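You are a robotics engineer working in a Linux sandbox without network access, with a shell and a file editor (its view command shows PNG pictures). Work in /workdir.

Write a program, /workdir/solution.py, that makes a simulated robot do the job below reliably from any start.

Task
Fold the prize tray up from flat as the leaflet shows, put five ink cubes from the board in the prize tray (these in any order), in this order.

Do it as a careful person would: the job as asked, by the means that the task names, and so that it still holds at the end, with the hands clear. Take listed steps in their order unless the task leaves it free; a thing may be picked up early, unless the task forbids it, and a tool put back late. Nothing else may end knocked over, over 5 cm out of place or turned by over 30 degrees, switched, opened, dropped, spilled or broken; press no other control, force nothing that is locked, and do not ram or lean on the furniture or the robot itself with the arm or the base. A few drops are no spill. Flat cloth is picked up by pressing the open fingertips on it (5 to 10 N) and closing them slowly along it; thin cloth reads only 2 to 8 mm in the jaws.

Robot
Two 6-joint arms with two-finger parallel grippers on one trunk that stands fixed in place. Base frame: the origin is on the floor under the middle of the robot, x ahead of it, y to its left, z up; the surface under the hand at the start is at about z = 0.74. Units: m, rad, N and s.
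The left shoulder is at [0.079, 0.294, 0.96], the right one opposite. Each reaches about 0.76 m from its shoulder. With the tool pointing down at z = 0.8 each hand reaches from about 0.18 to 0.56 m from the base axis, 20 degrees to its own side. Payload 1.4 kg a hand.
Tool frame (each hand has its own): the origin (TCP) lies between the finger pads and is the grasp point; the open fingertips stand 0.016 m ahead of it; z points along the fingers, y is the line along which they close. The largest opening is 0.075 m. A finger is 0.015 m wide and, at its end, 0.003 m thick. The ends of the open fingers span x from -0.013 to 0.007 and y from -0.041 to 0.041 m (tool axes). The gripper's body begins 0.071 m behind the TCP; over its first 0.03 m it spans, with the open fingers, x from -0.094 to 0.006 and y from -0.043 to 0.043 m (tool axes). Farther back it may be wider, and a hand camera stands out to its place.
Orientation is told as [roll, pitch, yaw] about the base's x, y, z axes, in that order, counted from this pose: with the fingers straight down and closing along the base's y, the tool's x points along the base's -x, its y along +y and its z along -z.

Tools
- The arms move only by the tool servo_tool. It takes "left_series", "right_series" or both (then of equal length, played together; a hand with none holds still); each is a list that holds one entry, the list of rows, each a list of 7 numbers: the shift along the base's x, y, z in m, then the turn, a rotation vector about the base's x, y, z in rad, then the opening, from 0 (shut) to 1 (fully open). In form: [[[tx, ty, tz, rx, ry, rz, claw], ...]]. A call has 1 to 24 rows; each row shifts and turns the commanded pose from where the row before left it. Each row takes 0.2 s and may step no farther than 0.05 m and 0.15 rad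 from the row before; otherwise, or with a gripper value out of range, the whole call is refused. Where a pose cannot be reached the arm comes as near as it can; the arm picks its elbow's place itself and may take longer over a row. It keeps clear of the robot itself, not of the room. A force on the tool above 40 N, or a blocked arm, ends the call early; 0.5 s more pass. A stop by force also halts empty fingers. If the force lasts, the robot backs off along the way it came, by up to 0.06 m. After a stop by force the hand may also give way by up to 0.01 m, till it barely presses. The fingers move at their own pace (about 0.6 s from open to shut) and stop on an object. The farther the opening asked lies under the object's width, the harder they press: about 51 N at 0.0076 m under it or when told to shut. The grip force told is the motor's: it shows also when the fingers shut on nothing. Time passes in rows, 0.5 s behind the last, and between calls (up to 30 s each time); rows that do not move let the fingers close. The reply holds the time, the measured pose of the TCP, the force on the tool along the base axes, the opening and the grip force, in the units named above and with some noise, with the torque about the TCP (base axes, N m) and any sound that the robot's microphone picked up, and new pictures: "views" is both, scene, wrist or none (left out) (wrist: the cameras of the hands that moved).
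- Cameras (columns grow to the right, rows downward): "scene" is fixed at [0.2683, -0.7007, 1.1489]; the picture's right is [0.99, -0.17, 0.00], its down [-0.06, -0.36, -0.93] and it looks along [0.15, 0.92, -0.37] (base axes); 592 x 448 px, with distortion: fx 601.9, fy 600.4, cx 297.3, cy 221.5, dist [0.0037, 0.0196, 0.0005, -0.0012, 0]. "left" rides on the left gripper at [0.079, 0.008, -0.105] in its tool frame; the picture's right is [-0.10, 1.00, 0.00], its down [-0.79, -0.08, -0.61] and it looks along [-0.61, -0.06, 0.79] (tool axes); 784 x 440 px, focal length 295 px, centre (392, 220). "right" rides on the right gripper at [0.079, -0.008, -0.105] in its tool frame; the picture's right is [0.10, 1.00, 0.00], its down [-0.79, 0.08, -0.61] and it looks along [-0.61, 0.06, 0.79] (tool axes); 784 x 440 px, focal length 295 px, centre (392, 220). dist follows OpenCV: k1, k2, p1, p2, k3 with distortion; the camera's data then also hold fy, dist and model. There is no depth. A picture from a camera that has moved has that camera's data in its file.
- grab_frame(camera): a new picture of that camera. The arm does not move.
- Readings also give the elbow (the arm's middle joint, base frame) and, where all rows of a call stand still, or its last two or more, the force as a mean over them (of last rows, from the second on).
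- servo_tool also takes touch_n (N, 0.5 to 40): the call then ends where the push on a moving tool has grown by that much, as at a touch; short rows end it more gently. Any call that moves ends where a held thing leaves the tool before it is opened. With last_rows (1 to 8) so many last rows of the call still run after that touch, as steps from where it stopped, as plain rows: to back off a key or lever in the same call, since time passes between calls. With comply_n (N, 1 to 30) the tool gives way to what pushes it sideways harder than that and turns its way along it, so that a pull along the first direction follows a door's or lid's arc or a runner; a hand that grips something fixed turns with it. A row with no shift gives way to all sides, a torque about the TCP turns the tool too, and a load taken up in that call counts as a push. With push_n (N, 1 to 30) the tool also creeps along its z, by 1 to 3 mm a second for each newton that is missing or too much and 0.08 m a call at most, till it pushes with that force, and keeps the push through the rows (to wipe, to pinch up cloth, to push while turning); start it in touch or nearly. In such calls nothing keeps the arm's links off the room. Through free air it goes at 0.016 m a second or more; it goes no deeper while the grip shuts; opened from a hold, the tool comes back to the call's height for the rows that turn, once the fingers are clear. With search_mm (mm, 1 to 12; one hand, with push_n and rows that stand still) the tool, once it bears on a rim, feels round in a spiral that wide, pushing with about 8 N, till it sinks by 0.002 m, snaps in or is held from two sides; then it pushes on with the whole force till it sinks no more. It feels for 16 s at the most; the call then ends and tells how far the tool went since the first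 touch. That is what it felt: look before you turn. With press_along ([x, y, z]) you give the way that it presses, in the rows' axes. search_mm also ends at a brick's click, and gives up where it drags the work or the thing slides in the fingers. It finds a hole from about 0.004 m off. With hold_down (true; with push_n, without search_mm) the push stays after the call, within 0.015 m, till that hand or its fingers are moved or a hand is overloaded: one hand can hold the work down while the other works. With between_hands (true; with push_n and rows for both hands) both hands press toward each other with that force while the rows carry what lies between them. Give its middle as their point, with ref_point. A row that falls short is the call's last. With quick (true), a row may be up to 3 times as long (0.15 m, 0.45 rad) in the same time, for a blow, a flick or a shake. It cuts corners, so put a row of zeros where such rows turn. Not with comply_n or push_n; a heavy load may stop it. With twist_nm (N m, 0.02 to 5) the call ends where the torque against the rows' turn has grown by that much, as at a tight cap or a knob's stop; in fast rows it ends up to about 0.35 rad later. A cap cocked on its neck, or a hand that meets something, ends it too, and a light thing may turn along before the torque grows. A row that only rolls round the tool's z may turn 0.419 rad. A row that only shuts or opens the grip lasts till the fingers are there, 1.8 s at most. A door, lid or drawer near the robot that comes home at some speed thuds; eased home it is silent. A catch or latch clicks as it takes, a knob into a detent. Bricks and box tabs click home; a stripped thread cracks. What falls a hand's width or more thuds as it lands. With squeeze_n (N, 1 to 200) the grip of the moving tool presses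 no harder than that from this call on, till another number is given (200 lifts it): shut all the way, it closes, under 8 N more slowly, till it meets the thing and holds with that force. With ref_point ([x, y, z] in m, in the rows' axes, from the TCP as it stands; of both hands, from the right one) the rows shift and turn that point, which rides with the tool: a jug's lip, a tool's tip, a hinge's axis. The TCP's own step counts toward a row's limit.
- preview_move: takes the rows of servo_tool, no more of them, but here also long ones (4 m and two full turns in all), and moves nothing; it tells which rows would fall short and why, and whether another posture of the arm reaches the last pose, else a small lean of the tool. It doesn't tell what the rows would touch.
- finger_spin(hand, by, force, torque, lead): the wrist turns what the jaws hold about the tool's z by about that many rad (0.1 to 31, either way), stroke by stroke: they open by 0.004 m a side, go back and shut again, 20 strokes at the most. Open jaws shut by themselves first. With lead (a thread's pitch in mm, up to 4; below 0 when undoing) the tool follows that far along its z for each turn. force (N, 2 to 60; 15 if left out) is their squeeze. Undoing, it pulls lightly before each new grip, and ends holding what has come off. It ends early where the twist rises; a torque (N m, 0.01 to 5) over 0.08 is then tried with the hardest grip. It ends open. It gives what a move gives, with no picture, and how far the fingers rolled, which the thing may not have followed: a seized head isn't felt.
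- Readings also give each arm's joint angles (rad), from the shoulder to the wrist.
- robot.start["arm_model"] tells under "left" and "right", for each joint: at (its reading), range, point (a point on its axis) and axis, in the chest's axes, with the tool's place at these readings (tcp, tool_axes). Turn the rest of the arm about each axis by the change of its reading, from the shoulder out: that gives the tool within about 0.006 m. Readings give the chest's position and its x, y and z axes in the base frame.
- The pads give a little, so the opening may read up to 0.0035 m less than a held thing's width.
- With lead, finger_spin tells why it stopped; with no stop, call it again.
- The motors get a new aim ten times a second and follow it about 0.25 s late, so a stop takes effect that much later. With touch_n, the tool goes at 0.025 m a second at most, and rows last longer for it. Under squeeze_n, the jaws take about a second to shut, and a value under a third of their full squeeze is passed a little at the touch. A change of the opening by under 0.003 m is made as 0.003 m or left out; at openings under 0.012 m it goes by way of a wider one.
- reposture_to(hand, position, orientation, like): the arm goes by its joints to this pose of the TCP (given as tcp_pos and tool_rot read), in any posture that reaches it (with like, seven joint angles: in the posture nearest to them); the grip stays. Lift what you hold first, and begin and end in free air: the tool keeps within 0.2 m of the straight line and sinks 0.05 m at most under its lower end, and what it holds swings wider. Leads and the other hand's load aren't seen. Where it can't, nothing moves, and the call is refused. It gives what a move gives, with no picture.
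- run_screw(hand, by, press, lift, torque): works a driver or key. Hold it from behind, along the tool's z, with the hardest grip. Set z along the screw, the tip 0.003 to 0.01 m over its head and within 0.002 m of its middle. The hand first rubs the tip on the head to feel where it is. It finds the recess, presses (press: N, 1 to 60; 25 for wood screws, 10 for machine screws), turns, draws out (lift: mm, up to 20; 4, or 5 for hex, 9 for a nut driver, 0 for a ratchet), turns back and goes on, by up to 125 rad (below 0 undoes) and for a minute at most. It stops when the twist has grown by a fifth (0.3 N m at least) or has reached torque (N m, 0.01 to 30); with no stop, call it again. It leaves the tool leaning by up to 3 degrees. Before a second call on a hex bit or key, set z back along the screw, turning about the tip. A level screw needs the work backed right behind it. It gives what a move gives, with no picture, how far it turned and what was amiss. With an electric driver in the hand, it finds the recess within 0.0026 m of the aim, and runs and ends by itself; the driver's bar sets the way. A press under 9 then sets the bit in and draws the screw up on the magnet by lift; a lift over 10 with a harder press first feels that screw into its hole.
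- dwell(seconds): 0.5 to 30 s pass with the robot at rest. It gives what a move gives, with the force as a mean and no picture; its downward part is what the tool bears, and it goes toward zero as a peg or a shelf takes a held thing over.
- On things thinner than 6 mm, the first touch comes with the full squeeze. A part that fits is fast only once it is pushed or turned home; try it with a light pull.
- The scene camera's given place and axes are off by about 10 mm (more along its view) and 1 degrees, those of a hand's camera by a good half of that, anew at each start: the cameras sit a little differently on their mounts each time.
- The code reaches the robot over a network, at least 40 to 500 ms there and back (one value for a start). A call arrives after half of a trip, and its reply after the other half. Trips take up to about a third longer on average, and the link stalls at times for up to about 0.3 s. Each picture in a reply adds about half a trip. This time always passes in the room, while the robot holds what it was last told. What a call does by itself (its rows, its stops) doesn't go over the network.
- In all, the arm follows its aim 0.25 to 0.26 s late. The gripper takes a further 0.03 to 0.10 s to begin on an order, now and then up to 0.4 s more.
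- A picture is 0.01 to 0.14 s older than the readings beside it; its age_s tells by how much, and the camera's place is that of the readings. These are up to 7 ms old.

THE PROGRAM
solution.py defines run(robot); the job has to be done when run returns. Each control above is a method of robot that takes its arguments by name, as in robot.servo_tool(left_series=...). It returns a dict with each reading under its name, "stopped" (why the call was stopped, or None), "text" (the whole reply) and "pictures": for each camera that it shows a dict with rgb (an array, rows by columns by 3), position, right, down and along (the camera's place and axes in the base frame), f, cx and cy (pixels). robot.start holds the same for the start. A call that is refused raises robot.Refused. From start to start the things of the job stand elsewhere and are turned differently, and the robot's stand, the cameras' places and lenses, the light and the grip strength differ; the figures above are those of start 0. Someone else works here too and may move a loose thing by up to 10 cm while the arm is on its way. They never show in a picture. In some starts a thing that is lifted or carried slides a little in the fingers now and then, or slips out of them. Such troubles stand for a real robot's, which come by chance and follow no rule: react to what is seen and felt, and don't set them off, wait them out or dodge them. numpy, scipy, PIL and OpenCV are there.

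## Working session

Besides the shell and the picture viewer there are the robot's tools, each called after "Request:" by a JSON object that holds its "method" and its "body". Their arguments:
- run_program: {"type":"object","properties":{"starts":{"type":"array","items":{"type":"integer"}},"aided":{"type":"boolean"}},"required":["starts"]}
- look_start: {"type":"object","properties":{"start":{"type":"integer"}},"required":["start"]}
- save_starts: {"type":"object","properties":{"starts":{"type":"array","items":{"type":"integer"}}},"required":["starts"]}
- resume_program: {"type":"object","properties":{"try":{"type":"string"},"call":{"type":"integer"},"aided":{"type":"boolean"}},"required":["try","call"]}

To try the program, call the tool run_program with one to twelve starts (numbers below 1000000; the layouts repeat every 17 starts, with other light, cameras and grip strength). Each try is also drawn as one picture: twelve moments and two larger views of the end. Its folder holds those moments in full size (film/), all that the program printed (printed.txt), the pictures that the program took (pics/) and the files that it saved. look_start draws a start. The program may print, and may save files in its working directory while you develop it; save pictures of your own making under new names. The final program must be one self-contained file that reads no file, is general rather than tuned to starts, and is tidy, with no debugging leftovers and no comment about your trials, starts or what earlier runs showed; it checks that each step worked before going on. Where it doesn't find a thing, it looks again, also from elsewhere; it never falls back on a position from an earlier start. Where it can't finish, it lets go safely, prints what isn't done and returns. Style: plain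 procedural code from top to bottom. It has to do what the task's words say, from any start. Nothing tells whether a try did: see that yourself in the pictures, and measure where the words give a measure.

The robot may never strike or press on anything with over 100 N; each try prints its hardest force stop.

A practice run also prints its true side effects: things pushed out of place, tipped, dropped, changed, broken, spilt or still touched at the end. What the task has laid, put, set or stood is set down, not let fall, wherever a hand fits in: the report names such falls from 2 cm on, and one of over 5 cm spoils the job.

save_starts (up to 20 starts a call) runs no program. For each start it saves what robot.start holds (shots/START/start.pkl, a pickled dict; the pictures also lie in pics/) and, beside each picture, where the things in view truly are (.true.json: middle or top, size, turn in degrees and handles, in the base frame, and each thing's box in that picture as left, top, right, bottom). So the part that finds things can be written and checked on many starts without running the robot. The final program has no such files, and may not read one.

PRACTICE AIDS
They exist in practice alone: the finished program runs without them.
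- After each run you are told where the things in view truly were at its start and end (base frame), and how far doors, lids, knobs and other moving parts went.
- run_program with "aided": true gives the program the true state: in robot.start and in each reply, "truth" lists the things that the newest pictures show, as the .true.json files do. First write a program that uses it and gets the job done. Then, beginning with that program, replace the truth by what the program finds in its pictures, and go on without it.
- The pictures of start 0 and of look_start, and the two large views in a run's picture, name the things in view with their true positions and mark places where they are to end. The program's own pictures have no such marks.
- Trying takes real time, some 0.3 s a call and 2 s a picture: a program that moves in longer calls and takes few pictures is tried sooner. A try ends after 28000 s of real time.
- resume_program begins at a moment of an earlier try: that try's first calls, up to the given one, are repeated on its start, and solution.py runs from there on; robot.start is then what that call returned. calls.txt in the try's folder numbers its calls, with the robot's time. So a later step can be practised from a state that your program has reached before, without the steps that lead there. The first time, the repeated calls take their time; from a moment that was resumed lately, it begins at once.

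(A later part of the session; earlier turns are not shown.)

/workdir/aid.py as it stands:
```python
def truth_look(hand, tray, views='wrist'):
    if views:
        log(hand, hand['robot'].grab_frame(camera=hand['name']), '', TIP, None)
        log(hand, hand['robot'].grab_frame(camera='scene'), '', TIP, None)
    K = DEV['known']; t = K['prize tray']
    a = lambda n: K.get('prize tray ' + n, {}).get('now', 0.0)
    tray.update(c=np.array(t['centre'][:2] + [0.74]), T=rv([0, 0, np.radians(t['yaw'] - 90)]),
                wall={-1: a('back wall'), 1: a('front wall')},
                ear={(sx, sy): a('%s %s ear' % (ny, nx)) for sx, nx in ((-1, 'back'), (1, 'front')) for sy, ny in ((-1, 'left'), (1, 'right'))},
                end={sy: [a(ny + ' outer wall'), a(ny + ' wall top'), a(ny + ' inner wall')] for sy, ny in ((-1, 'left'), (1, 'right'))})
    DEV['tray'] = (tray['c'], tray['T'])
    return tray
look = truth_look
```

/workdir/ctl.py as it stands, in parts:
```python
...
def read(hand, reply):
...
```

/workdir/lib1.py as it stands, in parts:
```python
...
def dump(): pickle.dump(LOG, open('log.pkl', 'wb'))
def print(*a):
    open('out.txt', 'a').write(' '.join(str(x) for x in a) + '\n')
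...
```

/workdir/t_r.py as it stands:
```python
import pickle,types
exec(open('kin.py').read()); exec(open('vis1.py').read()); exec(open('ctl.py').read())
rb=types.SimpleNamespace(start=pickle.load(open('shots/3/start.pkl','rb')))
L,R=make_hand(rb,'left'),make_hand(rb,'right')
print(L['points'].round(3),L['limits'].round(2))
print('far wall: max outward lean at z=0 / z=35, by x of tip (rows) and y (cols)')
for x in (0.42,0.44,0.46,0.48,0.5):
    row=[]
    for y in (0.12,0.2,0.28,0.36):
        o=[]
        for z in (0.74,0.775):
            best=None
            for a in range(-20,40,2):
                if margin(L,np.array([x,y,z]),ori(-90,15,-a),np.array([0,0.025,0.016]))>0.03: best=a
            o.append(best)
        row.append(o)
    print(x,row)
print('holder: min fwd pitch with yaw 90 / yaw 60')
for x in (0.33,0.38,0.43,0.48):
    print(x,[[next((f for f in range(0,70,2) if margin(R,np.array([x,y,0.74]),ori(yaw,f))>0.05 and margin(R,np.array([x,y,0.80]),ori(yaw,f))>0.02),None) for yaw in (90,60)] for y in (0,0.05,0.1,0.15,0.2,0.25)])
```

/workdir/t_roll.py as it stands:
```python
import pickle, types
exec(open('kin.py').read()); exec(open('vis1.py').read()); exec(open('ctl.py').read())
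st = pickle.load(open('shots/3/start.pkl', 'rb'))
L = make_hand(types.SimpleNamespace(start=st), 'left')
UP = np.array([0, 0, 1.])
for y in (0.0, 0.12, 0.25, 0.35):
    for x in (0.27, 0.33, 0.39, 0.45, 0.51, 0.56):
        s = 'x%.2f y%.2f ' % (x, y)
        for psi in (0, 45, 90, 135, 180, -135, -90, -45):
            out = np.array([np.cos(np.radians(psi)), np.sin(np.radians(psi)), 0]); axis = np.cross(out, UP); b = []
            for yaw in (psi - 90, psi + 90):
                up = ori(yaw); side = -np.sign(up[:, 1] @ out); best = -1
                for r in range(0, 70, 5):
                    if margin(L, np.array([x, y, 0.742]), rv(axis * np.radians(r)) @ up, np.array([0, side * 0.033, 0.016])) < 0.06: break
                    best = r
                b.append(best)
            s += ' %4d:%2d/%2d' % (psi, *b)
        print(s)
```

```bash
mkdir -p /workdir/old && cd /workdir && cp kin.py vis1.py ctl.py dev.py stage0.py aid.py steps.py mk.sh old/ && mv e[1-9].py lib0.py lib1.py vis0.py t_cal.py t_cal2.py t_fing.py t_fr.py t_k.py t_r.py t_roll.py old/ 
cat > a_base.py <<'E'
"""Fold the prize tray up from its flat blank, then put the five ink cubes from the board into it.

Lengths are in metres and angles in degrees, joint angles and rotation vectors in radians. Each hand is
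commanded in a frame that lies on the table (origin 'c', axes 'T'). The tray is such a frame: x runs
across it, y along it; 'side' (-1, 1) picks a long wall and 'end' (-1, 1) an end wall.
"""
import cv2
import numpy as np
from scipy.spatial.transform import Rotation

X, Y, UP = np.eye(3)
TABLE = dict(c=np.array([0.0, 0.0, 0.74]), T=np.eye(3))

# The blank.
CARD = 0.0018
WALL_HINGE, WALL = 0.0633, 0.044
EAR_HINGE = 0.0934
END_HINGE, OUTER, TOP, INNER = 0.0958, 0.0441, 0.0048, 0.0428
QUARTER = np.array([[58, 187.5], [61, 140], [64.5, 140], [65.3, 149], [69, 153.3], [90, 153.3], [103.3, 128],
                    [105.7, 94.5], [107.2, 94.5]]) / 1000
OUTLINE = np.vstack([QUARTER, QUARTER[::-1] * [1, -1], QUARTER * [-1, -1], QUARTER[::-1] * [-1, 1]])

# The hands, in their tool frames.
TCP, TIP = np.zeros(3), np.array([0.0, 0.0, 0.016])
OPEN = 0.074
DOWN = np.diag([-1.0, 1.0, -1.0])
FINGER = np.array([[-45, 0, -39.5], [-7.35, 0, 16], [6, 0, 16], [6, 2.5, 16], [6, 7.07, -10.6], [8.7, 18.3, -45]]) / 1000


# ---------------------------------------------------------------- geometry

def sin(angle):
    return np.sin(np.radians(angle))


def cos(angle):
    return np.cos(np.radians(angle))


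def rotation(vector):
    return Rotation.from_rotvec(vector).as_matrix()


def rotation_vector(R):
    return Rotation.from_matrix(R).as_rotvec()


def about(axis, radians):
    K = np.array([[0, -axis[2], axis[1]], [axis[2], 0, -axis[0]], [-axis[1], axis[0], 0]])
    return np.eye(3) + np.sin(radians) * K + (1 - np.cos(radians)) * K @ K


def yawed(angle):
    return about(UP, np.radians(angle))


def heading(direction):
    return np.degrees(np.arctan2(direction[1], direction[0]))


def leaning(direction, angle):
    """The turn that swings an upright tool's fingertips toward a level direction."""
    return about(np.cross(direction, UP), np.radians(angle))


def facing(direction):
    """Axes of an upright tool whose camera looks toward a level direction."""
    return yawed(heading(direction)) @ DOWN


def nearest_rotation(M):
    U, _, V = np.linalg.svd(M)
    return U @ V


def points_along(corners, step, trim=0.0):
    """Evenly spread points on a chain of lines, and the direction of the line at each."""
    points, directions = [], []
    for a, b in zip(corners[:-1], corners[1:]):
        length = np.linalg.norm(b - a)
        n = max(1, int((length - 2 * trim) / step))
        for i in range(n):
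            points.append(a + (b - a) / length * (trim + (i + 0.5) / n * (length - 2 * trim)))
            directions.append((b - a) / length)
    return np.array(points), np.array(directions)


def solve(misfit, x, mean, spread, scale):
    """Robust least squares with a Gaussian prior. Gives the fit, its misfits and its covariance."""
    for _ in range(3):
        r = misfit(x)
        J = np.stack([(misfit(x + step) - r) / 1e-3 for step in np.diag(spread) * 1e-3], 1)
        w = 1 / (1 + (r / scale) ** 2)
        H = J.T @ (J * w[:, None]) + np.eye(len(x))
        x = x - spread * np.linalg.solve(H, J.T @ (w * r) + (x - mean) / spread)
    return x, misfit(x), np.linalg.inv(H) * np.outer(spread, spread)


E
cat > b_arm.py <<'E'
# ---------------------------------------------------------------- the arms

JOINTS = [0, 1, 3, 4, 5, 6]
STIFFNESS = np.array([80.0, 80.0, 80.0, 25.0, 10.0, 10.0])
STICTION = np.radians([0.25, 0.65, 0.45, 0.28, 0.42, 0.38])
# What the readings miss: joint offsets, shift and tilt of the arm's foot, shift of the tool, sag under gravity.
ERROR_MEAN = np.r_[np.zeros(14), np.radians([0.05, 0.12, 0.5, 0.75])]
ERROR_SPREAD = np.r_[np.radians([3, 1.5, 1.5, 4, 3, 5]), 0.01, 0.01, 0.02, np.radians([0.7, 0.7]), [0.001] * 3,
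                     np.radians([0.05, 0.08, 0.2, 0.3])]


def make_hand(robot, name):
    model = robot.start['arm_model'][name]
    axes = np.array(model['axis'])[JOINTS]
    chest = np.array(robot.start['chest position'])
    hand = dict(robot=robot, name=name, sign=1 if name == 'left' else -1, frame=TABLE,
                q0=np.array(model['at'])[JOINTS], limits=np.array(model['range'])[JOINTS],
                points=np.array(model['point'])[JOINTS] + chest, axes=axes / np.linalg.norm(axes, axis=1)[:, None],
                tcp=np.array(model['tcp']) + chest, tool=nearest_rotation(np.array(model['tool_axes']).T),
                errors=ERROR_MEAN.copy(), clicks=0)
    take_readings(hand, robot.start)
    forget_command(hand)
    hand['mount'] = find_mount(hand, robot.start['pictures'][name])
    return hand


def chain(hand, q):
    """Place and axes of the tool as the robot reads them, with a point on each joint's axis and that axis."""
    R, shift = np.eye(3), np.zeros(3)
    points, axes = np.zeros((6, 3)), np.zeros((6, 3))
    for i in range(6):
        points[i], axes[i] = R @ hand['points'][i] + shift, R @ hand['axes'][i]
        R = R @ about(hand['axes'][i], q[i] - hand['q0'][i])
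        shift = points[i] - R @ hand['points'][i]
    return R @ hand['tcp'] + shift, R @ hand['tool'], points, axes


def gravity_torques(hand, q):
    p, _, points, axes = chain(hand, q)
    centres = np.array([(points[1] + points[2]) / 2, (points[2] + points[3]) / 2, points[4], (points[5] + p) / 2])
    weights = 9.8 * np.array([1.4, 1.0, 0.7, 0.7])
    levers = [weights[k:] @ (centres[k:] - points[k + 1]) for k in range(4)]
    return np.array([lever[0] * axis[1] - lever[1] * axis[0] for lever, axis in zip(levers, axes[1:])])


def true_chain(hand, q, errors=None, frame=None):
    """The same as chain, with the arm's errors made up for, in the hand's frame."""
    errors = hand['errors'] if errors is None else errors
    frame = frame or hand['frame']
    p, R, points, axes = chain(hand, q + errors[:6] + np.r_[0, errors[14:] * gravity_torques(hand, q), 0])
    turn = frame['T'].T @ about(X, errors[9]) @ about(Y, errors[10])
    foot = hand['points'][0]
    origin = (foot + errors[6:9] - frame['c']) @ frame['T']
    return origin + turn @ (p + R @ errors[11:14] - foot), turn @ R, origin + (points - foot) @ turn.T, axes @ turn.T


def inverse(hand, forward, p, R, q):
    """Joint angles near q that bring the tool to a pose, and by how much they miss it."""
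    for _ in range(30):
        p1, R1, points, axes = forward(hand, q)
        miss = np.r_[p - p1, 0.3 * rotation_vector(R @ R1.T)]
        if np.linalg.norm(miss) < 5e-5:
            break
        J = np.vstack([np.cross(axes, p1 - points).T, 0.3 * axes.T])
        step = np.linalg.solve(J.T @ J + 5e-5 * np.eye(6), J.T @ miss)
        q = q + step * min(1, 0.4 / np.abs(step).max())
    return q, np.linalg.norm(miss)


def margin(hand, p, R, at=TIP):
    """How far the joints stay from their limits when the tool's point 'at' is at p; below zero if out of reach."""
    q, miss = inverse(hand, true_chain, p - R @ at, R, hand['q0'])
    return -1.0 if miss > 1e-3 else min((q - hand['limits'][:, 0]).min(), (hand['limits'][:, 1] - q).min())


def take_readings(hand, reply):
    name = hand['name']
    R = Rotation.from_euler('xyz', reply[name + '_tool_rot']).as_matrix() @ DOWN
    q = np.array(reply[name + '_joint angles'])[JOINTS]
    hand['q'] = inverse(hand, chain, np.array(reply[name + '_tcp_pos']), R, q)[0]
    hand['width'] = reply[name + '_width']
    hand['reply'] = reply
    hand['clicks'] += sum(line.count('click') for line in reply.get('text', '').split('\n') if line.startswith('heard'))


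def forget_command(hand):
    hand.update(aim=hand['q'].copy(), slack=np.zeros(6), load=np.zeros(6), push=np.zeros(3), opening=hand['width'])


def pose(hand, at=TIP):
    p, R = true_chain(hand, hand['q'])[:2]
    return p + R @ at, R


def plan_rows(hand, way, at, step, turn, mode):
    """Rows that lead the tool's point 'at' along a way, leading the soft joints by their friction and the wanted force.

    A stage of the way is (place, axes, opening, force); what is None or left out stays as it was.
    Mode 'free' starts from where the arm is; 'follow' does too, but keeps up the load that it bears there.
    """
    q, slack, opening, push = hand['aim'], hand['slack'], hand['opening'], hand['push']
    before, bias = q + slack + hand['load'], np.zeros(6)
    if mode == 'free':
        q, push, before = hand['q'], np.zeros(3), hand['q'] + slack
    if mode == 'follow':
        q, push, bias = hand['q'], np.zeros(3), np.clip(before - hand['q'] - slack, -0.12, 0.12)
    low, high = hand['limits'].T
    p, R = true_chain(hand, q)[:2]
    p, last = p + R @ at, chain(hand, before)
    rows, states = [], []
    for stage in way:
        p1, R1, opening1, push1 = [old if new is None else new for old, new in zip((p, R, opening, push), (*stage, *[None] * 4))]
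        spin = rotation_vector(R1 @ R.T)
        n = int(max(1, np.ceil(max(np.linalg.norm(p1 - p) / step, np.linalg.norm(spin) / turn, np.linalg.norm(push1 - push) / 3))))
        for k in np.arange(1, n + 1) / n:
            point, axes = p + k * (p1 - p), rotation(k * spin) @ R
            goal, miss = inverse(hand, true_chain, point - axes @ at, axes, q)
            if miss > 1e-3 or np.abs(goal - q).max() > 0.8 or (goal < low - 0.05).any() or (goal > high + 0.05).any():
                raise ValueError('the %s hand cannot reach a place that it needs' % hand['name'])
            goal = np.clip(goal, low + 0.012, high - 0.012)
            q, slack = goal, np.clip(slack + 8 * (goal - q), -STICTION, STICTION)
            width, force = opening + k * (opening1 - opening), push + k * (push1 - push)
            points, axes = true_chain(hand, q)[2:]
            load = np.cross(axes, point - points) @ force / STIFFNESS + bias
            now = chain(hand, np.clip(q + slack + load, low + 0.005, high - 0.005))
            shift, twist = now[0] - last[0], rotation_vector(now[1] @ last[1].T)
            parts = int(max(1, np.ceil(max(np.linalg.norm(shift) / 0.048, np.linalg.norm(twist) / 0.145))))
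            rows += [[float(v) for v in (*shift / parts, *twist / parts, np.clip(width / 0.075, 0, 1))]] * parts
            states += [dict(aim=q, slack=slack, load=load, opening=width, push=force)] * parts
            last = now
        p, R, opening, push = p1, R1, opening1, push1
    return rows, states


def glide(hand, way, at=TIP, step=0.03, turn=0.1, mode=None, views=None, tag='', **options):
    """Move along a way (see plan_rows). False if the robot stopped short."""
    rows, states = plan_rows(hand, way, at, step, turn, mode)
    for first in range(0, len(rows), 24):
        last = min(first + 24, len(rows))
        if views and last == len(rows):
            options['views'] = views
        reply = hand['robot'].servo_tool(**{hand['name'] + '_series': [rows[first:last]]}, **options)
        take_readings(hand, reply)
        hand.update(states[last - 1])
        log(hand, reply, tag, at, states[-1]['aim'])  # DEV
        if reply['stopped'] or 'out of reach' in reply['text']:
            forget_command(hand)
            hand['opening'] = states[last - 1]['opening']
            return False
    return True


def place(hand, p, R, opening=None, at=TIP, tries=2, **options):
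    """A short move in free air, corrected until the tool is there."""
    for _ in range(tries):
        if not glide(hand, [(p, R, opening)], at, mode='free', **options):
            return False
        p1, R1 = pose(hand, at)
        if np.linalg.norm(p1 - p) < 0.0015 and np.linalg.norm(rotation_vector(R1 @ R.T)) < 0.009:
            break
    return True


def travel(hand, p, R, opening=None, at=TIP, height=0.09, **options):
    """Rise clear of the things, cross over by the joints and come down to a pose."""
    here, axes = pose(hand, at)
    low, high = hand['limits'].T
    ends = [np.clip(inverse(hand, true_chain, np.r_[point[:2], max(point[2], height)] - S @ at, S, seed)[0], low + 0.03, high - 0.03)
            for point, S, seed in ((here, axes, hand['q']), (p, R, hand['q0']))]
    n = int(np.abs(ends[1] - ends[0]).max() / 0.4) + 1
    poses = [true_chain(hand, q)[:2] for q in np.linspace(*ends, n + 1)]
    way = [(point + S @ at, S, opening if i else None) for i, (point, S) in enumerate(poses)]
    return glide(hand, way[int(here[2] > height):] + [(p, R), ()], at, step=0.04, turn=0.14, mode='free', **options)


def within_reach(hand, p, R):
    """The place nearest to p, on the way to the middle of the hand's range, that the fingertips reach."""
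    frame = hand['frame']
    middle = frame['T'].T @ (np.array([0.36, 0.2 * hand['sign'], TABLE['c'][2] + p[2]]) - frame['c'])
    for point in np.linspace(p, middle, 11):
        if (frame['c'] + frame['T'] @ point)[0] > 0.27 and margin(hand, point, R) > 0.08:
            return point
    return None


def upright_for(hand, p, direction):
    """Of the two upright postures whose jaws close along a direction, the one farther from the joint limits."""
    return max((facing(s * np.cross(UP, direction)) for s in (1, -1)), key=lambda R: margin(hand, p, R))


def park(hand):
    frame, hand['frame'] = hand['frame'], TABLE
    done = travel(hand, np.array([0.31, 0.31 * hand['sign'], 0.18]), DOWN, OPEN, height=0.14, squeeze_n=200)
    hand['frame'] = frame
    return done


E
cat > c_see.py <<'E'
# ---------------------------------------------------------------- pictures

def project(view, points):
    """Pixels of points that are given in the view's frame."""
    local = (points - view['eye']) @ view['axes']
    return local[..., :2] / np.maximum(local[..., 2:], 1e-3) * view['f'] + view['centre']


def sample(image, pixels):
    """The image's values at the pixels; zero outside it."""
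    grid = pixels.astype(np.float32).reshape(-1, pixels.shape[-2], 2)
    return cv2.remap(image, grid, None, cv2.INTER_LINEAR).reshape(pixels.shape[:-1] + image.shape[2:])


def shifted(view, x):
    return dict(view, eye=view['eye'] + x[:3], axes=rotation(x[3:]) @ view['axes'])


def seen_from(view, c, T):
    """The view in the frame that has origin c and axes T in the view's present frame."""
    return dict(view, eye=T.T @ (view['eye'] - c), axes=T.T @ view['axes'])


def normals(view, points, directions):
    """Pixels of points on lines, and unit vectors across the lines' images."""
    pixels = project(view, points)
    along = project(view, points + directions * 1e-4) - pixels
    return pixels, along[..., ::-1] * [1, -1] / (np.linalg.norm(along, axis=-1, keepdims=True) + 1e-12)


def find_edges(image, pixels, across, reach):
    """Where, within reach across each pixel, the image rises most steeply, and by how much."""
    steps = np.arange(-reach - 2, reach + 2.01, 0.5)
    profile = sample(image, pixels[:, None] + steps[None, :, None] * across[:, None])
    rise, steps = profile[:, 4:] - profile[:, :-4], steps[2:-2]
    k = np.argmax(rise[:, 1:-1] * (1 - 0.3 * (steps[1:-1] / (reach + 1)) ** 2), 1) + 1
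    a, b, c = (rise[np.arange(len(k)), k + i] for i in (-1, 0, 1))
    offset = steps[k] + 0.5 * np.clip(0.5 * (a - c) / np.minimum(a - 2 * b + c, -1e-6), -1, 1)
    return pixels + offset[:, None] * across, b


def find_mount(hand, picture):
    """Place and axes of a hand's camera in the tool frame, from the outline of the fingers."""
    s = hand['sign']
    axes = np.array([[-0.0976 * s, 0.9952, 0], [-0.7871, -0.0772 * s, -0.612], [-0.609, -0.0597 * s, 0.7909]]).T
    view = dict(eye=np.array([0.079, 0.008 * s, -0.105]), axes=nearest_rotation(axes), f=picture['f'],
                centre=np.array([picture['cx'], picture['cy']]) - 0.5)
    points, directions = [], []
    for s in (-1, 1):
        corners = (FINGER + Y * hand['width'] / 2) * [1, s, 1]
        for a, b, n in zip(corners[:-1], corners[1:], (12, 3, 2, 6, 12)):
            trim = 0.2 if n < 7 else 0.05
            points += [a + (b - a) * (trim + (1 - 2 * trim) * (i + 0.5) / n) for i in range(n)]
            directions += [(b - a) * s] * n
    points, directions = np.array(points), np.array(directions)
    image = np.log(cv2.GaussianBlur(picture['rgb'].max(2).astype(np.float32), (0, 0), 0.7) + 15)
    x = np.zeros(6)
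    for reach in (28, 15, 8, 5, 3, 2, 2):
        pixels, across = normals(shifted(view, x), points, directions)
        edges, rise = find_edges(image, pixels, across, reach)
        x = solve(lambda x: 2 * ((project(shifted(view, x), points) - edges) * across).sum(1)[rise > 0.2],
                  x, np.zeros(6), np.array([0.0045] * 3 + [0.006] * 3), max(1, reach / 2))[0]
    return shifted(view, x)


def take_view(hand):
    """The picture in the hand's last reply, or else a new one, with the camera's pose in the hand's frame."""
    if hand['name'] not in hand['reply'].get('pictures', {}):
        take_readings(hand, hand['robot'].grab_frame(camera=hand['name']))
        log(hand, hand['reply'], '', TIP, None)  # DEV
    rgb = cv2.GaussianBlur(hand['reply']['pictures'][hand['name']]['rgb'].astype(np.float32), (0, 0), 0.7)
    clear = np.zeros(rgb.shape[:2], np.float32)
    clear[3:-3, 3:-3] = 1
    body = np.array([[x, y, z] for x in (-0.096, 0.012) for y in (-0.06, 0.06) for z in (-0.052, -0.062)])
    finger = np.vstack([FINGER, [[-0.096, 0, -0.07], [-0.05, 0.012, -0.04], [-0.096, 0.02, -0.07], [0.008, 0, -0.06], [0.01, 0.024, -0.06]]])
    for part in [body] + [(finger + Y * hand['width'] / 2) * [1, s, 1] for s in (-1, 1)]:
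        hull = cv2.convexHull(project(hand['mount'], part).round().astype(np.int32))
        cv2.fillConvexPoly(clear, hull, 0)
        cv2.polylines(clear, [hull], True, 0, 9)
    p, R = pose(hand, hand['mount']['eye'])
    red, green, blue = np.moveaxis(rgb, 2, 0)
    view = dict(hand['mount'], eye=p, axes=R @ hand['mount']['axes'], q=hand['q'].copy(), rgb=rgb, clear=clear,
                teal=(np.minimum(green, 1.1 * blue) - red) / (green + red + 20))
    keep(hand, view)  # DEV
    return view


def plane(xs, ys, z):
    """A level grid of points; rows go along x, columns along y."""
    return np.stack(np.broadcast_arrays(xs[:, None], ys[None, :], z), -1)


# ---------------------------------------------------------------- finding the blank, and learning the arms' errors from it

def search_blank(view, reach, yaws):
    """Best fit of the flat blank near the origin of the view's frame: share of it that is seen, centre, axes."""
    cell, half = 0.004, 52
    steps = np.arange(-reach - half * cell, reach + half * cell, cell)
    pixels = project(view, plane(steps, steps, 0.0))
    evidence = (np.where(sample(view['teal'], pixels) > 0.16, 1, -1) * sample(view['clear'], pixels)).astype(np.float32)
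    best = (-1, None, None)
    for yaw in yaws:
        shape = np.zeros((2 * half + 1,) * 2, np.uint8)
        corners = OUTLINE @ yawed(yaw)[:2, :2].T / cell + half
        cv2.fillPoly(shape, [(corners[:, ::-1] * 16).round().astype(np.int32)], 1, shift=4)
        kernel = 2 * shape.astype(np.float32) - cv2.dilate(shape, np.ones((9, 9), np.uint8))
        score = cv2.matchTemplate(evidence, kernel, cv2.TM_CCORR) / np.abs(kernel).sum()
        i, j = np.unravel_index(np.argmax(score), score.shape)
        if score[i, j] > best[0]:
            best = score[i, j], np.array([steps[i + half], steps[j + half], 0]), yawed(yaw)
    return best


def fit_blank(view):
    """The camera's pose over the flat blank, refined on its outline, with its covariance; None if too little fits."""
    corners = np.c_[np.vstack([OUTLINE, OUTLINE[:1]]), np.full(len(OUTLINE) + 1, 0.0015)]
    points, directions = points_along(corners, 0.004, 0.001)
    x = np.zeros(6)
    for reach in (14, 8, 5, 3, 2, 2):
        pixels, across = normals(shifted(view, x), points, directions)
        edges, rise = find_edges(view['teal'], pixels, across, reach)
        inside, outside = (sample(view['teal'], edges + k * across) for k in (3, -3))
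        good = (rise > 0.07) & (inside > 0.15) & (outside < 0.13) & (sample(view['clear'], edges) > 0.99)
        x, misfits, covariance = solve(lambda x: 2 * ((project(shifted(view, x), points) - edges) * across).sum(1)[good],
                                       x, np.zeros(6), np.array([0.03] * 3 + [0.1] * 3), max(1, reach / 2))
    if np.sum(np.abs(misfits) < 2) < 70:
        return None
    return dict(shifted(view, x), covariance=covariance + np.diag([0.0006] * 3 + [0.003] * 3) ** 2)


def learn_errors(hand, tray, views, tray_spread):
    """Fit the arm's errors and the blank's place to the camera poses that were seen. Gives the rms misfit."""
    weights = [np.linalg.inv(np.linalg.cholesky(view['covariance'])) for view in views]

    def frame(x):
        return dict(c=tray['c'] + [x[-3], x[-2], 0], T=about(UP, x[-1]) @ tray['T'])

    def misfit(x):
        poses = [true_chain(hand, view['q'], x[:-3], frame(x))[:2] for view in views]
        return np.concatenate([weight @ np.r_[p + R @ hand['mount']['eye'] - view['eye'],
                                              rotation_vector(R @ hand['mount']['axes'] @ view['axes'].T)]
                               for (p, R), view, weight in zip(poses, views, weights)])

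    x, misfits, _ = solve(misfit, np.r_[hand['errors'], 0, 0, 0], np.r_[ERROR_MEAN, 0, 0, 0],
                          np.r_[ERROR_SPREAD, np.array([1, 1, 5]) * tray_spread], 2.5)
    hand['errors'] = x[:-3]
    tray.update(frame(x))
    return np.sqrt(np.mean(misfits ** 2))


def find_blank(hand, tray):
    """Look for the flat blank, from where the hand is and then from elsewhere."""
    hand['frame'] = dict(TABLE, c=TABLE['c'] + 0.42 * X + 0.1 * Y)
    for spot in (None, (-0.02, 0.1), (0.03, 0.0), (-0.02, 0.25), (-0.06, -0.1), (-0.1, 0.1)):
        if spot:
            R = leaning(X, 10) @ DOWN
            travel(hand, within_reach(hand, np.r_[spot, 0.22], R), R, OPEN, views='wrist')
        share, c, T = search_blank(take_view(hand), 0.4, range(-90, 90, 4))
        say('find', share, c, heading(T[:, 0]))  # DEV
        if share > 0.55:
            tray.update(c=hand['frame']['c'] + c, T=T)
            return True
    return False


def sight_blank(hand, tray, stands, tray_spread):
    """Look at the blank from several stands (x, y, height, yaw, pitch, roll). Gives the views, or none if they disagree."""
    views, misfit = [], np.inf
    hand['errors'] = ERROR_MEAN.copy()
    for x, y, height, yaw, pitch, roll in stands:
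        hand['frame'] = TABLE
        R = yawed(yaw) @ leaning(X, pitch) @ leaning(Y, roll) @ DOWN
        p = within_reach(hand, np.r_[tray['c'][:2] + [x, y], height], R)
        if p is None or not travel(hand, p, R, 0.0, views='wrist'):
            continue
        hand['frame'] = tray
        view = take_view(hand)
        view = fit_blank(seen_from(view, *search_blank(view, 0.12, range(-21, 22, 3))[1:]))
        if view:
            views.append(view)
            misfit = learn_errors(hand, tray, views, tray_spread)
        say('sight', hand['name'], len(views), '%.2f' % misfit)  # DEV
    return views if len(views) >= 4 and misfit < 2 else []


def learn_print(tray, views):
    """Note the card's colour and the print on the tray's floor, by which the tray is followed from here on."""
    pixels = [project(view, plane(np.arange(-58, 59) / 1000, np.arange(-86, 87) / 1000, CARD)) for view in views]
    clear = np.array([sample(view['clear'], at) for view, at in zip(views, pixels)]) > 0.99
    teal = np.array([sample(view['teal'], at) for view, at in zip(views, pixels)])
    tray['teal'] = np.median(teal[clear])
    tray['print'] = ((strokes(teal, 7) * clear).sum(0) / np.maximum(clear.sum(0), 1)).astype(np.float32)


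def strokes(teal, size):
    """Thin pale lines on teal."""
    if teal.ndim > 2:
        return np.array([strokes(layer, size) for layer in teal])
    return cv2.morphologyEx(teal, cv2.MORPH_BLACKHAT, np.ones((size, size), np.uint8))


def learn_table(tray, views):
    """Map how far each place lies inside the free part of the table; below zero off it or under another thing."""
    grid = plane(np.arange(0.1, 0.8, 0.005), np.arange(-0.4, 0.7, 0.005), TABLE['c'][2])
    local = (grid - tray['c']) @ tray['T']
    beyond = np.array([[-cv2.pointPolygonTest(OUTLINE.astype(np.float32), (float(x), float(y)), True) for x, y, _ in row] for row in local])
    votes = np.zeros(beyond.shape)
    for view in views:
        pixels = project(view, local)
        seen = sample(view['clear'], pixels) > 0.99
        shade = np.log(sample(view['rgb'], pixels) + 10)
        shade -= np.median(shade[seen & (beyond > 0.005) & (beyond < 0.025)], 0)
        alike = (np.ptp(shade, axis=2) < 0.085) & (shade[..., 1] > -0.7) & (shade[..., 1] < 0.35)
        votes += seen * np.where(alike, 1, -1) / np.linalg.norm(local - view['eye'], axis=2) ** 2
    free = cv2.morphologyEx(((votes > 0) | (beyond < 0.002)).astype(np.uint8), cv2.MORPH_CLOSE, np.ones((3, 3), np.uint8))
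    labels = cv2.connectedComponents(cv2.morphologyEx(free, cv2.MORPH_OPEN, np.ones((9, 9), np.uint8)))[1]
    free = (labels == labels.flat[np.argmin(beyond)]).astype(np.uint8)
    tray['room'] = 0.005 * (cv2.distanceTransform(free, cv2.DIST_L2, 3) - cv2.distanceTransform(1 - free, cv2.DIST_L2, 3))


def room_at(tray, points):
    return sample(tray['room'], (points[..., 1::-1] - [-0.4, 0.1]) / 0.005)


def survey(left, right):
    """Find the flat blank and learn both arms' errors, the print and the free table from it."""
    tray = dict(wall={-1: 0, 1: 0}, ear={(side, end): 0 for side in (-1, 1) for end in (-1, 1)}, end={-1: (0, 0), 1: (0, 0)})
    park(right)
    for _ in range(3):
        if not find_blank(left, tray):
            continue
        views = sight_blank(left, tray, [(0, 0, 0.17, 0, -5, 0), (-0.03, 0, 0.07, 0, 10, 20), (-0.03, 0.02, 0.07, -30, 0, -25),
                                         (0, 0.06, 0.07, -90, 0, 0), (-0.02, 0.11, 0.06, -90, 25, 20), (0.02, -0.03, 0.07, -80, -15, -25),
                                         (-0.02, -0.04, 0.07, 60, 0, 0), (-0.06, 0, 0.15, -20, -10, 0)], 0.1)
        park(left)
        if not views:
            continue
        learn_print(tray, views)
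        learn_table(tray, views)
        views = sight_blank(right, tray, [(-0.04, -0.12, 0.12, 45, 10, 0), (-0.03, -0.09, 0.07, 90, 25, 0), (-0.06, -0.1, 0.07, 10, 10, 30),
                                          (-0.02, -0.11, 0.07, 70, 10, -20), (-0.04, -0.04, 0.07, 60, 30, 0), (-0.05, -0.2, 0.1, 0, 0, 0),
                                          (0, -0.22, 0.09, 90, 25, 15)], 0.002)
        park(right)
        if views:
            left['frame'] = right['frame'] = tray
            return tray
    return None


E
cat > dev.py <<'E'
import pickle, os, time
DEV = dict(n=0, truth=[], known={}, tray=None, t0=time.time(), pics=0)
def say(*a):
    open('out.txt', 'a').write(' '.join(str(np.round(x, 3)) if isinstance(x, (np.ndarray, float, np.floating)) else str(x) for x in a) + '\n')
def tr():
    T = {t['name']: t for t in DEV['truth']}
    s = ''
    if 'prize tray' in T: s += '%d,%d,%d ' % (*[round(1000 * v) for v in T['prize tray']['centre'][:2]], T['prize tray']['yaw']) + ('t%s ' % T['prize tray']['tilt'] if T['prize tray']['tilt'] else '')
    for k, t in sorted(DEV['known'].items()):
        if 'now' in t and abs(t['now']) > 2.5: s += ''.join(w[0] for w in k.split()[2:]) + (':%.0f ' if k in T else ':(%.0f) ') % t['now']
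    return s
def log(hand, reply, tag, at, qgoal):
    DEV['n'] += 1
    if 'truth' in reply: DEV['truth'] = reply['truth']; DEV['known'].update({t['name']: t for t in reply['truth']})
    if qgoal is None: return
    p, R = pose(hand, at); g, Rg = true_chain(hand, qgoal)[:2]; g = g + Rg @ at
    f = lambda v: ','.join('%.0f' % x for x in v)
    extra = [l for l in reply['text'].split('\n') if 'out of reach' in l or 'heard' in l]
    if tag or extra or reply['stopped']:
        say(DEV['n'], tag, hand['name'][0], 'at', f(p * 1000), 'e', f((p - g) * 1000), 'F', f(hand['frame']['T'].T @ reply[hand['name'] + '_wrist_force']), 'w%.1f' % (hand['width'] * 1000), ('STOP ' + reply['stopped'][:70]) if reply['stopped'] else '', *[e[:200] for e in extra], '|', tr())
def plain(t): return {k: v for k, v in t.items() if k not in ('robot', 'reply', 'frame')} if isinstance(t, dict) else t
def keep(hand, view):
    os.makedirs('k', exist_ok=True)
    cv2.imwrite('k/%04d.jpg' % DEV['n'], hand['reply']['pictures'][hand['name']]['rgb'][..., ::-1], [cv2.IMWRITE_JPEG_QUALITY, 97, cv2.IMWRITE_JPEG_SAMPLING_FACTOR, cv2.IMWRITE_JPEG_SAMPLING_FACTOR_444])
    pickle.dump(dict(hand=plain(hand), frame={k: v for k, v in hand['frame'].items() if k not in ('print', 'room')}, truth=hand['reply'].get('truth'), known=DEV['known'], focus=DEV.get('focus')), open('k/%04d.pkl' % DEV['n'], 'wb'))
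def save_state(name, *things):
    pickle.dump((DEV['n'], DEV['known'], [plain(t) for t in things]), open(name + '.pkl', 'wb')); say('STATE', name, 'call', DEV['n'], 'real %d' % (time.time() - DEV['t0']), 'cpu %d' % time.process_time())
def resume(robot, path, n=None):
    DEV['n'], DEV['known'], (L, R, tray) = pickle.load(open(path, 'rb'))
    DEV['n'] = n or DEV['n']
    DEV['truth'] = robot.start.get('truth', []); DEV['known'].update({t['name']: t for t in DEV['truth']})
    for h in (L, R):
        h.update(robot=robot, frame=tray); take_readings(h, robot.start); h['reply'] = dict(robot.start, pictures={})
        if n: forget_command(h)
    return L, R, tray
def crash():
    import traceback
    say('CRASH', traceback.format_exc()[-900:])
cv2.setNumThreads(1)
E
cat > mk.sh <<'E'
#!/bin/bash
cd /workdir; cat a_base.py b_arm.py c_see.py $(ls d_*.py e_*.py 2>/dev/null) dev.py "$@" > solution.py; python3 -m py_compile solution.py
E
cat > x1.py <<'E'
def run(robot):
    try:
        L, R = make_hand(robot, 'left'), make_hand(robot, 'right')
        tray = survey(L, R)
        say('tray', tray['c'], heading(tray['T'][:, 1]), tray['teal'], tr())
        save_state('cal', L, R, tray)
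    except Exception: crash()
E
./mk.sh x1.py
cat > t_lib.py <<'E'
import pickle,glob,types,sys,os
for f in ['a_base.py','b_arm.py','c_see.py']+sorted(glob.glob('d_*.py')+glob.glob('e_*.py'))+['dev.py']: exec(compile(open(f).read(),f,'exec'))
def keep(*a): pass
def say(*a): print(*a)
def hands(s):
    r=types.SimpleNamespace(start=pickle.load(open(f'shots/{s}/start.pkl','rb')))
    return make_hand(r,'left'),make_hand(r,'right')
def load_view(d,n,frame=None):
    k=pickle.load(open(f'{d}/k/{n:04d}.pkl','rb')); h=k['hand']; h['frame']=frame or k['frame']
    h['reply']=dict(pictures={h['name']:dict(rgb=np.ascontiguousarray(cv2.imread(f'{d}/k/{n:04d}.jpg')[...,::-1]))})
    return take_view(h),k
def tile(ims,cols,name='v/a.png',size=1600):
    while len(ims)%cols: ims.append(ims[0]*0)
    im=np.vstack([np.hstack(ims[i:i+cols]) for i in range(0,len(ims),cols)])
    s=min(1,size/im.shape[1],size/im.shape[0]); cv2.imwrite(name,cv2.resize(im,None,fx=s,fy=s,interpolation=cv2.INTER_AREA))
E
python3 - <<'E'
exec(open('t_lib.py').read())
ims=[]
for s in range(17):
    L,R=hands(s)
    L['frame']=dict(TABLE, c=TABLE['c'] + 0.42 * X + 0.1 * Y)
    v=take_view(L); share,c,T=search_blank(v,0.4,range(-90,90,4))
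    f=fit_blank(seen_from(v,c,T))
    print(s,round(float(share),2),(c+L['frame']['c']).round(3),round(heading(T[:,0])),f is not None)
    if s in (1,6): ims.append((v['rgb']*(0.5+0.5*v['clear'][...,None]))[...,::-1].astype(np.uint8)+np.uint8(40)*(1-v['clear'][...,None]).astype(np.uint8)*np.array([0,0,1],np.uint8))
tile(ims,2)
E
```

```text
0 0.67 [0.344 0.204 0.74 ] -22 False
1 0.57 [0.448 0.128 0.74 ] -18 False
2 0.73 [0.376 0.156 0.74 ] -14 False
3 0.73 [0.368 0.172 0.74 ] -14 False
4 0.64 [0.316 0.104 0.74 ] 6 False
5 0.74 [0.428 0.1   0.74 ] 34 False
6 0.71 [0.452 0.224 0.74 ] 2 False
7 0.45 [0.528 0.16  0.74 ] -2 False
8 0.63 [0.332 0.248 0.74 ] 22 False
9 0.67 [0.384 0.112 0.74 ] -30 False
10 0.7 [0.496 0.26  0.74 ] 30 False
11 0.68 [0.376 0.316 0.74 ] -30 False
12 0.77 [0.408 0.252 0.74 ] 6 False
13 0.67 [0.424 0.18  0.74 ] -2 False
14 0.51 [0.5   0.092 0.74 ] 6 False
15 0.62 [0.388 0.06  0.74 ] -26 False
16 0.67 [0.424 0.164 0.74 ] 58 False
```

View /workdir/v/a.png

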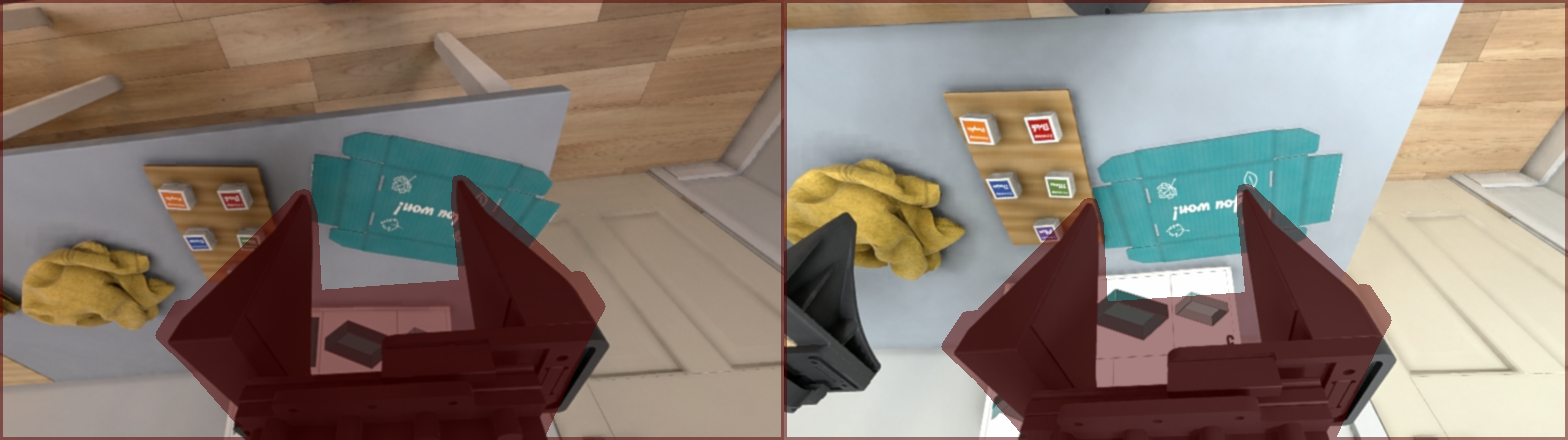

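```bash
cd /workdir && python3 - <<'E'
s=open('c_see.py').read()
s=s.replace("points, directions = points_along(corners, 0.004, 0.001)","points, directions = points_along(corners[::-1], 0.004, 0.001)")
s=s.replace("for y in (-0.06, 0.06) for z in (-0.052, -0.062)]","for y in (-0.068, 0.068) for z in (-0.066, -0.075)]")
open('c_see.py','w').write(s)
exec(open('t_lib.py').read())
for s in range(17):
    L,R=hands(s)
    L['frame']=dict(TABLE, c=TABLE['c'] + 0.42 * X + 0.1 * Y)
    v=take_view(L); share,c,T=search_blank(v,0.4,range(-90,90,4))
    f=fit_blank(seen_from(v,c,T))
    print(s,round(float(share),2),f is not None,end='; ')
E
./mk.sh x1.py; cat > res.sh <<'E'
#!/bin/bash
# res.sh pattern [width] : grep the newest batch
cd /workdir; b=$(ls runs | sort | tail -1 | cut -d_ -f1); for d in $(ls -d runs/${b}_* | sort -t t -k3 -n); do echo "## $d"; grep -E "$1" $d/out.txt | cut -c1-${2:-170} | tail -${3:-200}; done
E
chmod +x res.sh
```

```text
0 0.67 True; 1 0.57 True; 2 0.73 True; 3 0.73 True; 4 0.64 True; 5 0.74 True; 6 0.71 True; 7 0.55 True; 8 0.63 True; 9 0.67 True; 10 0.73 True; 11 0.68 True; 12 0.77 True; 13 0.67 True; 14 0.59 True; 15 0.62 True; 16 0.7 True; 
```

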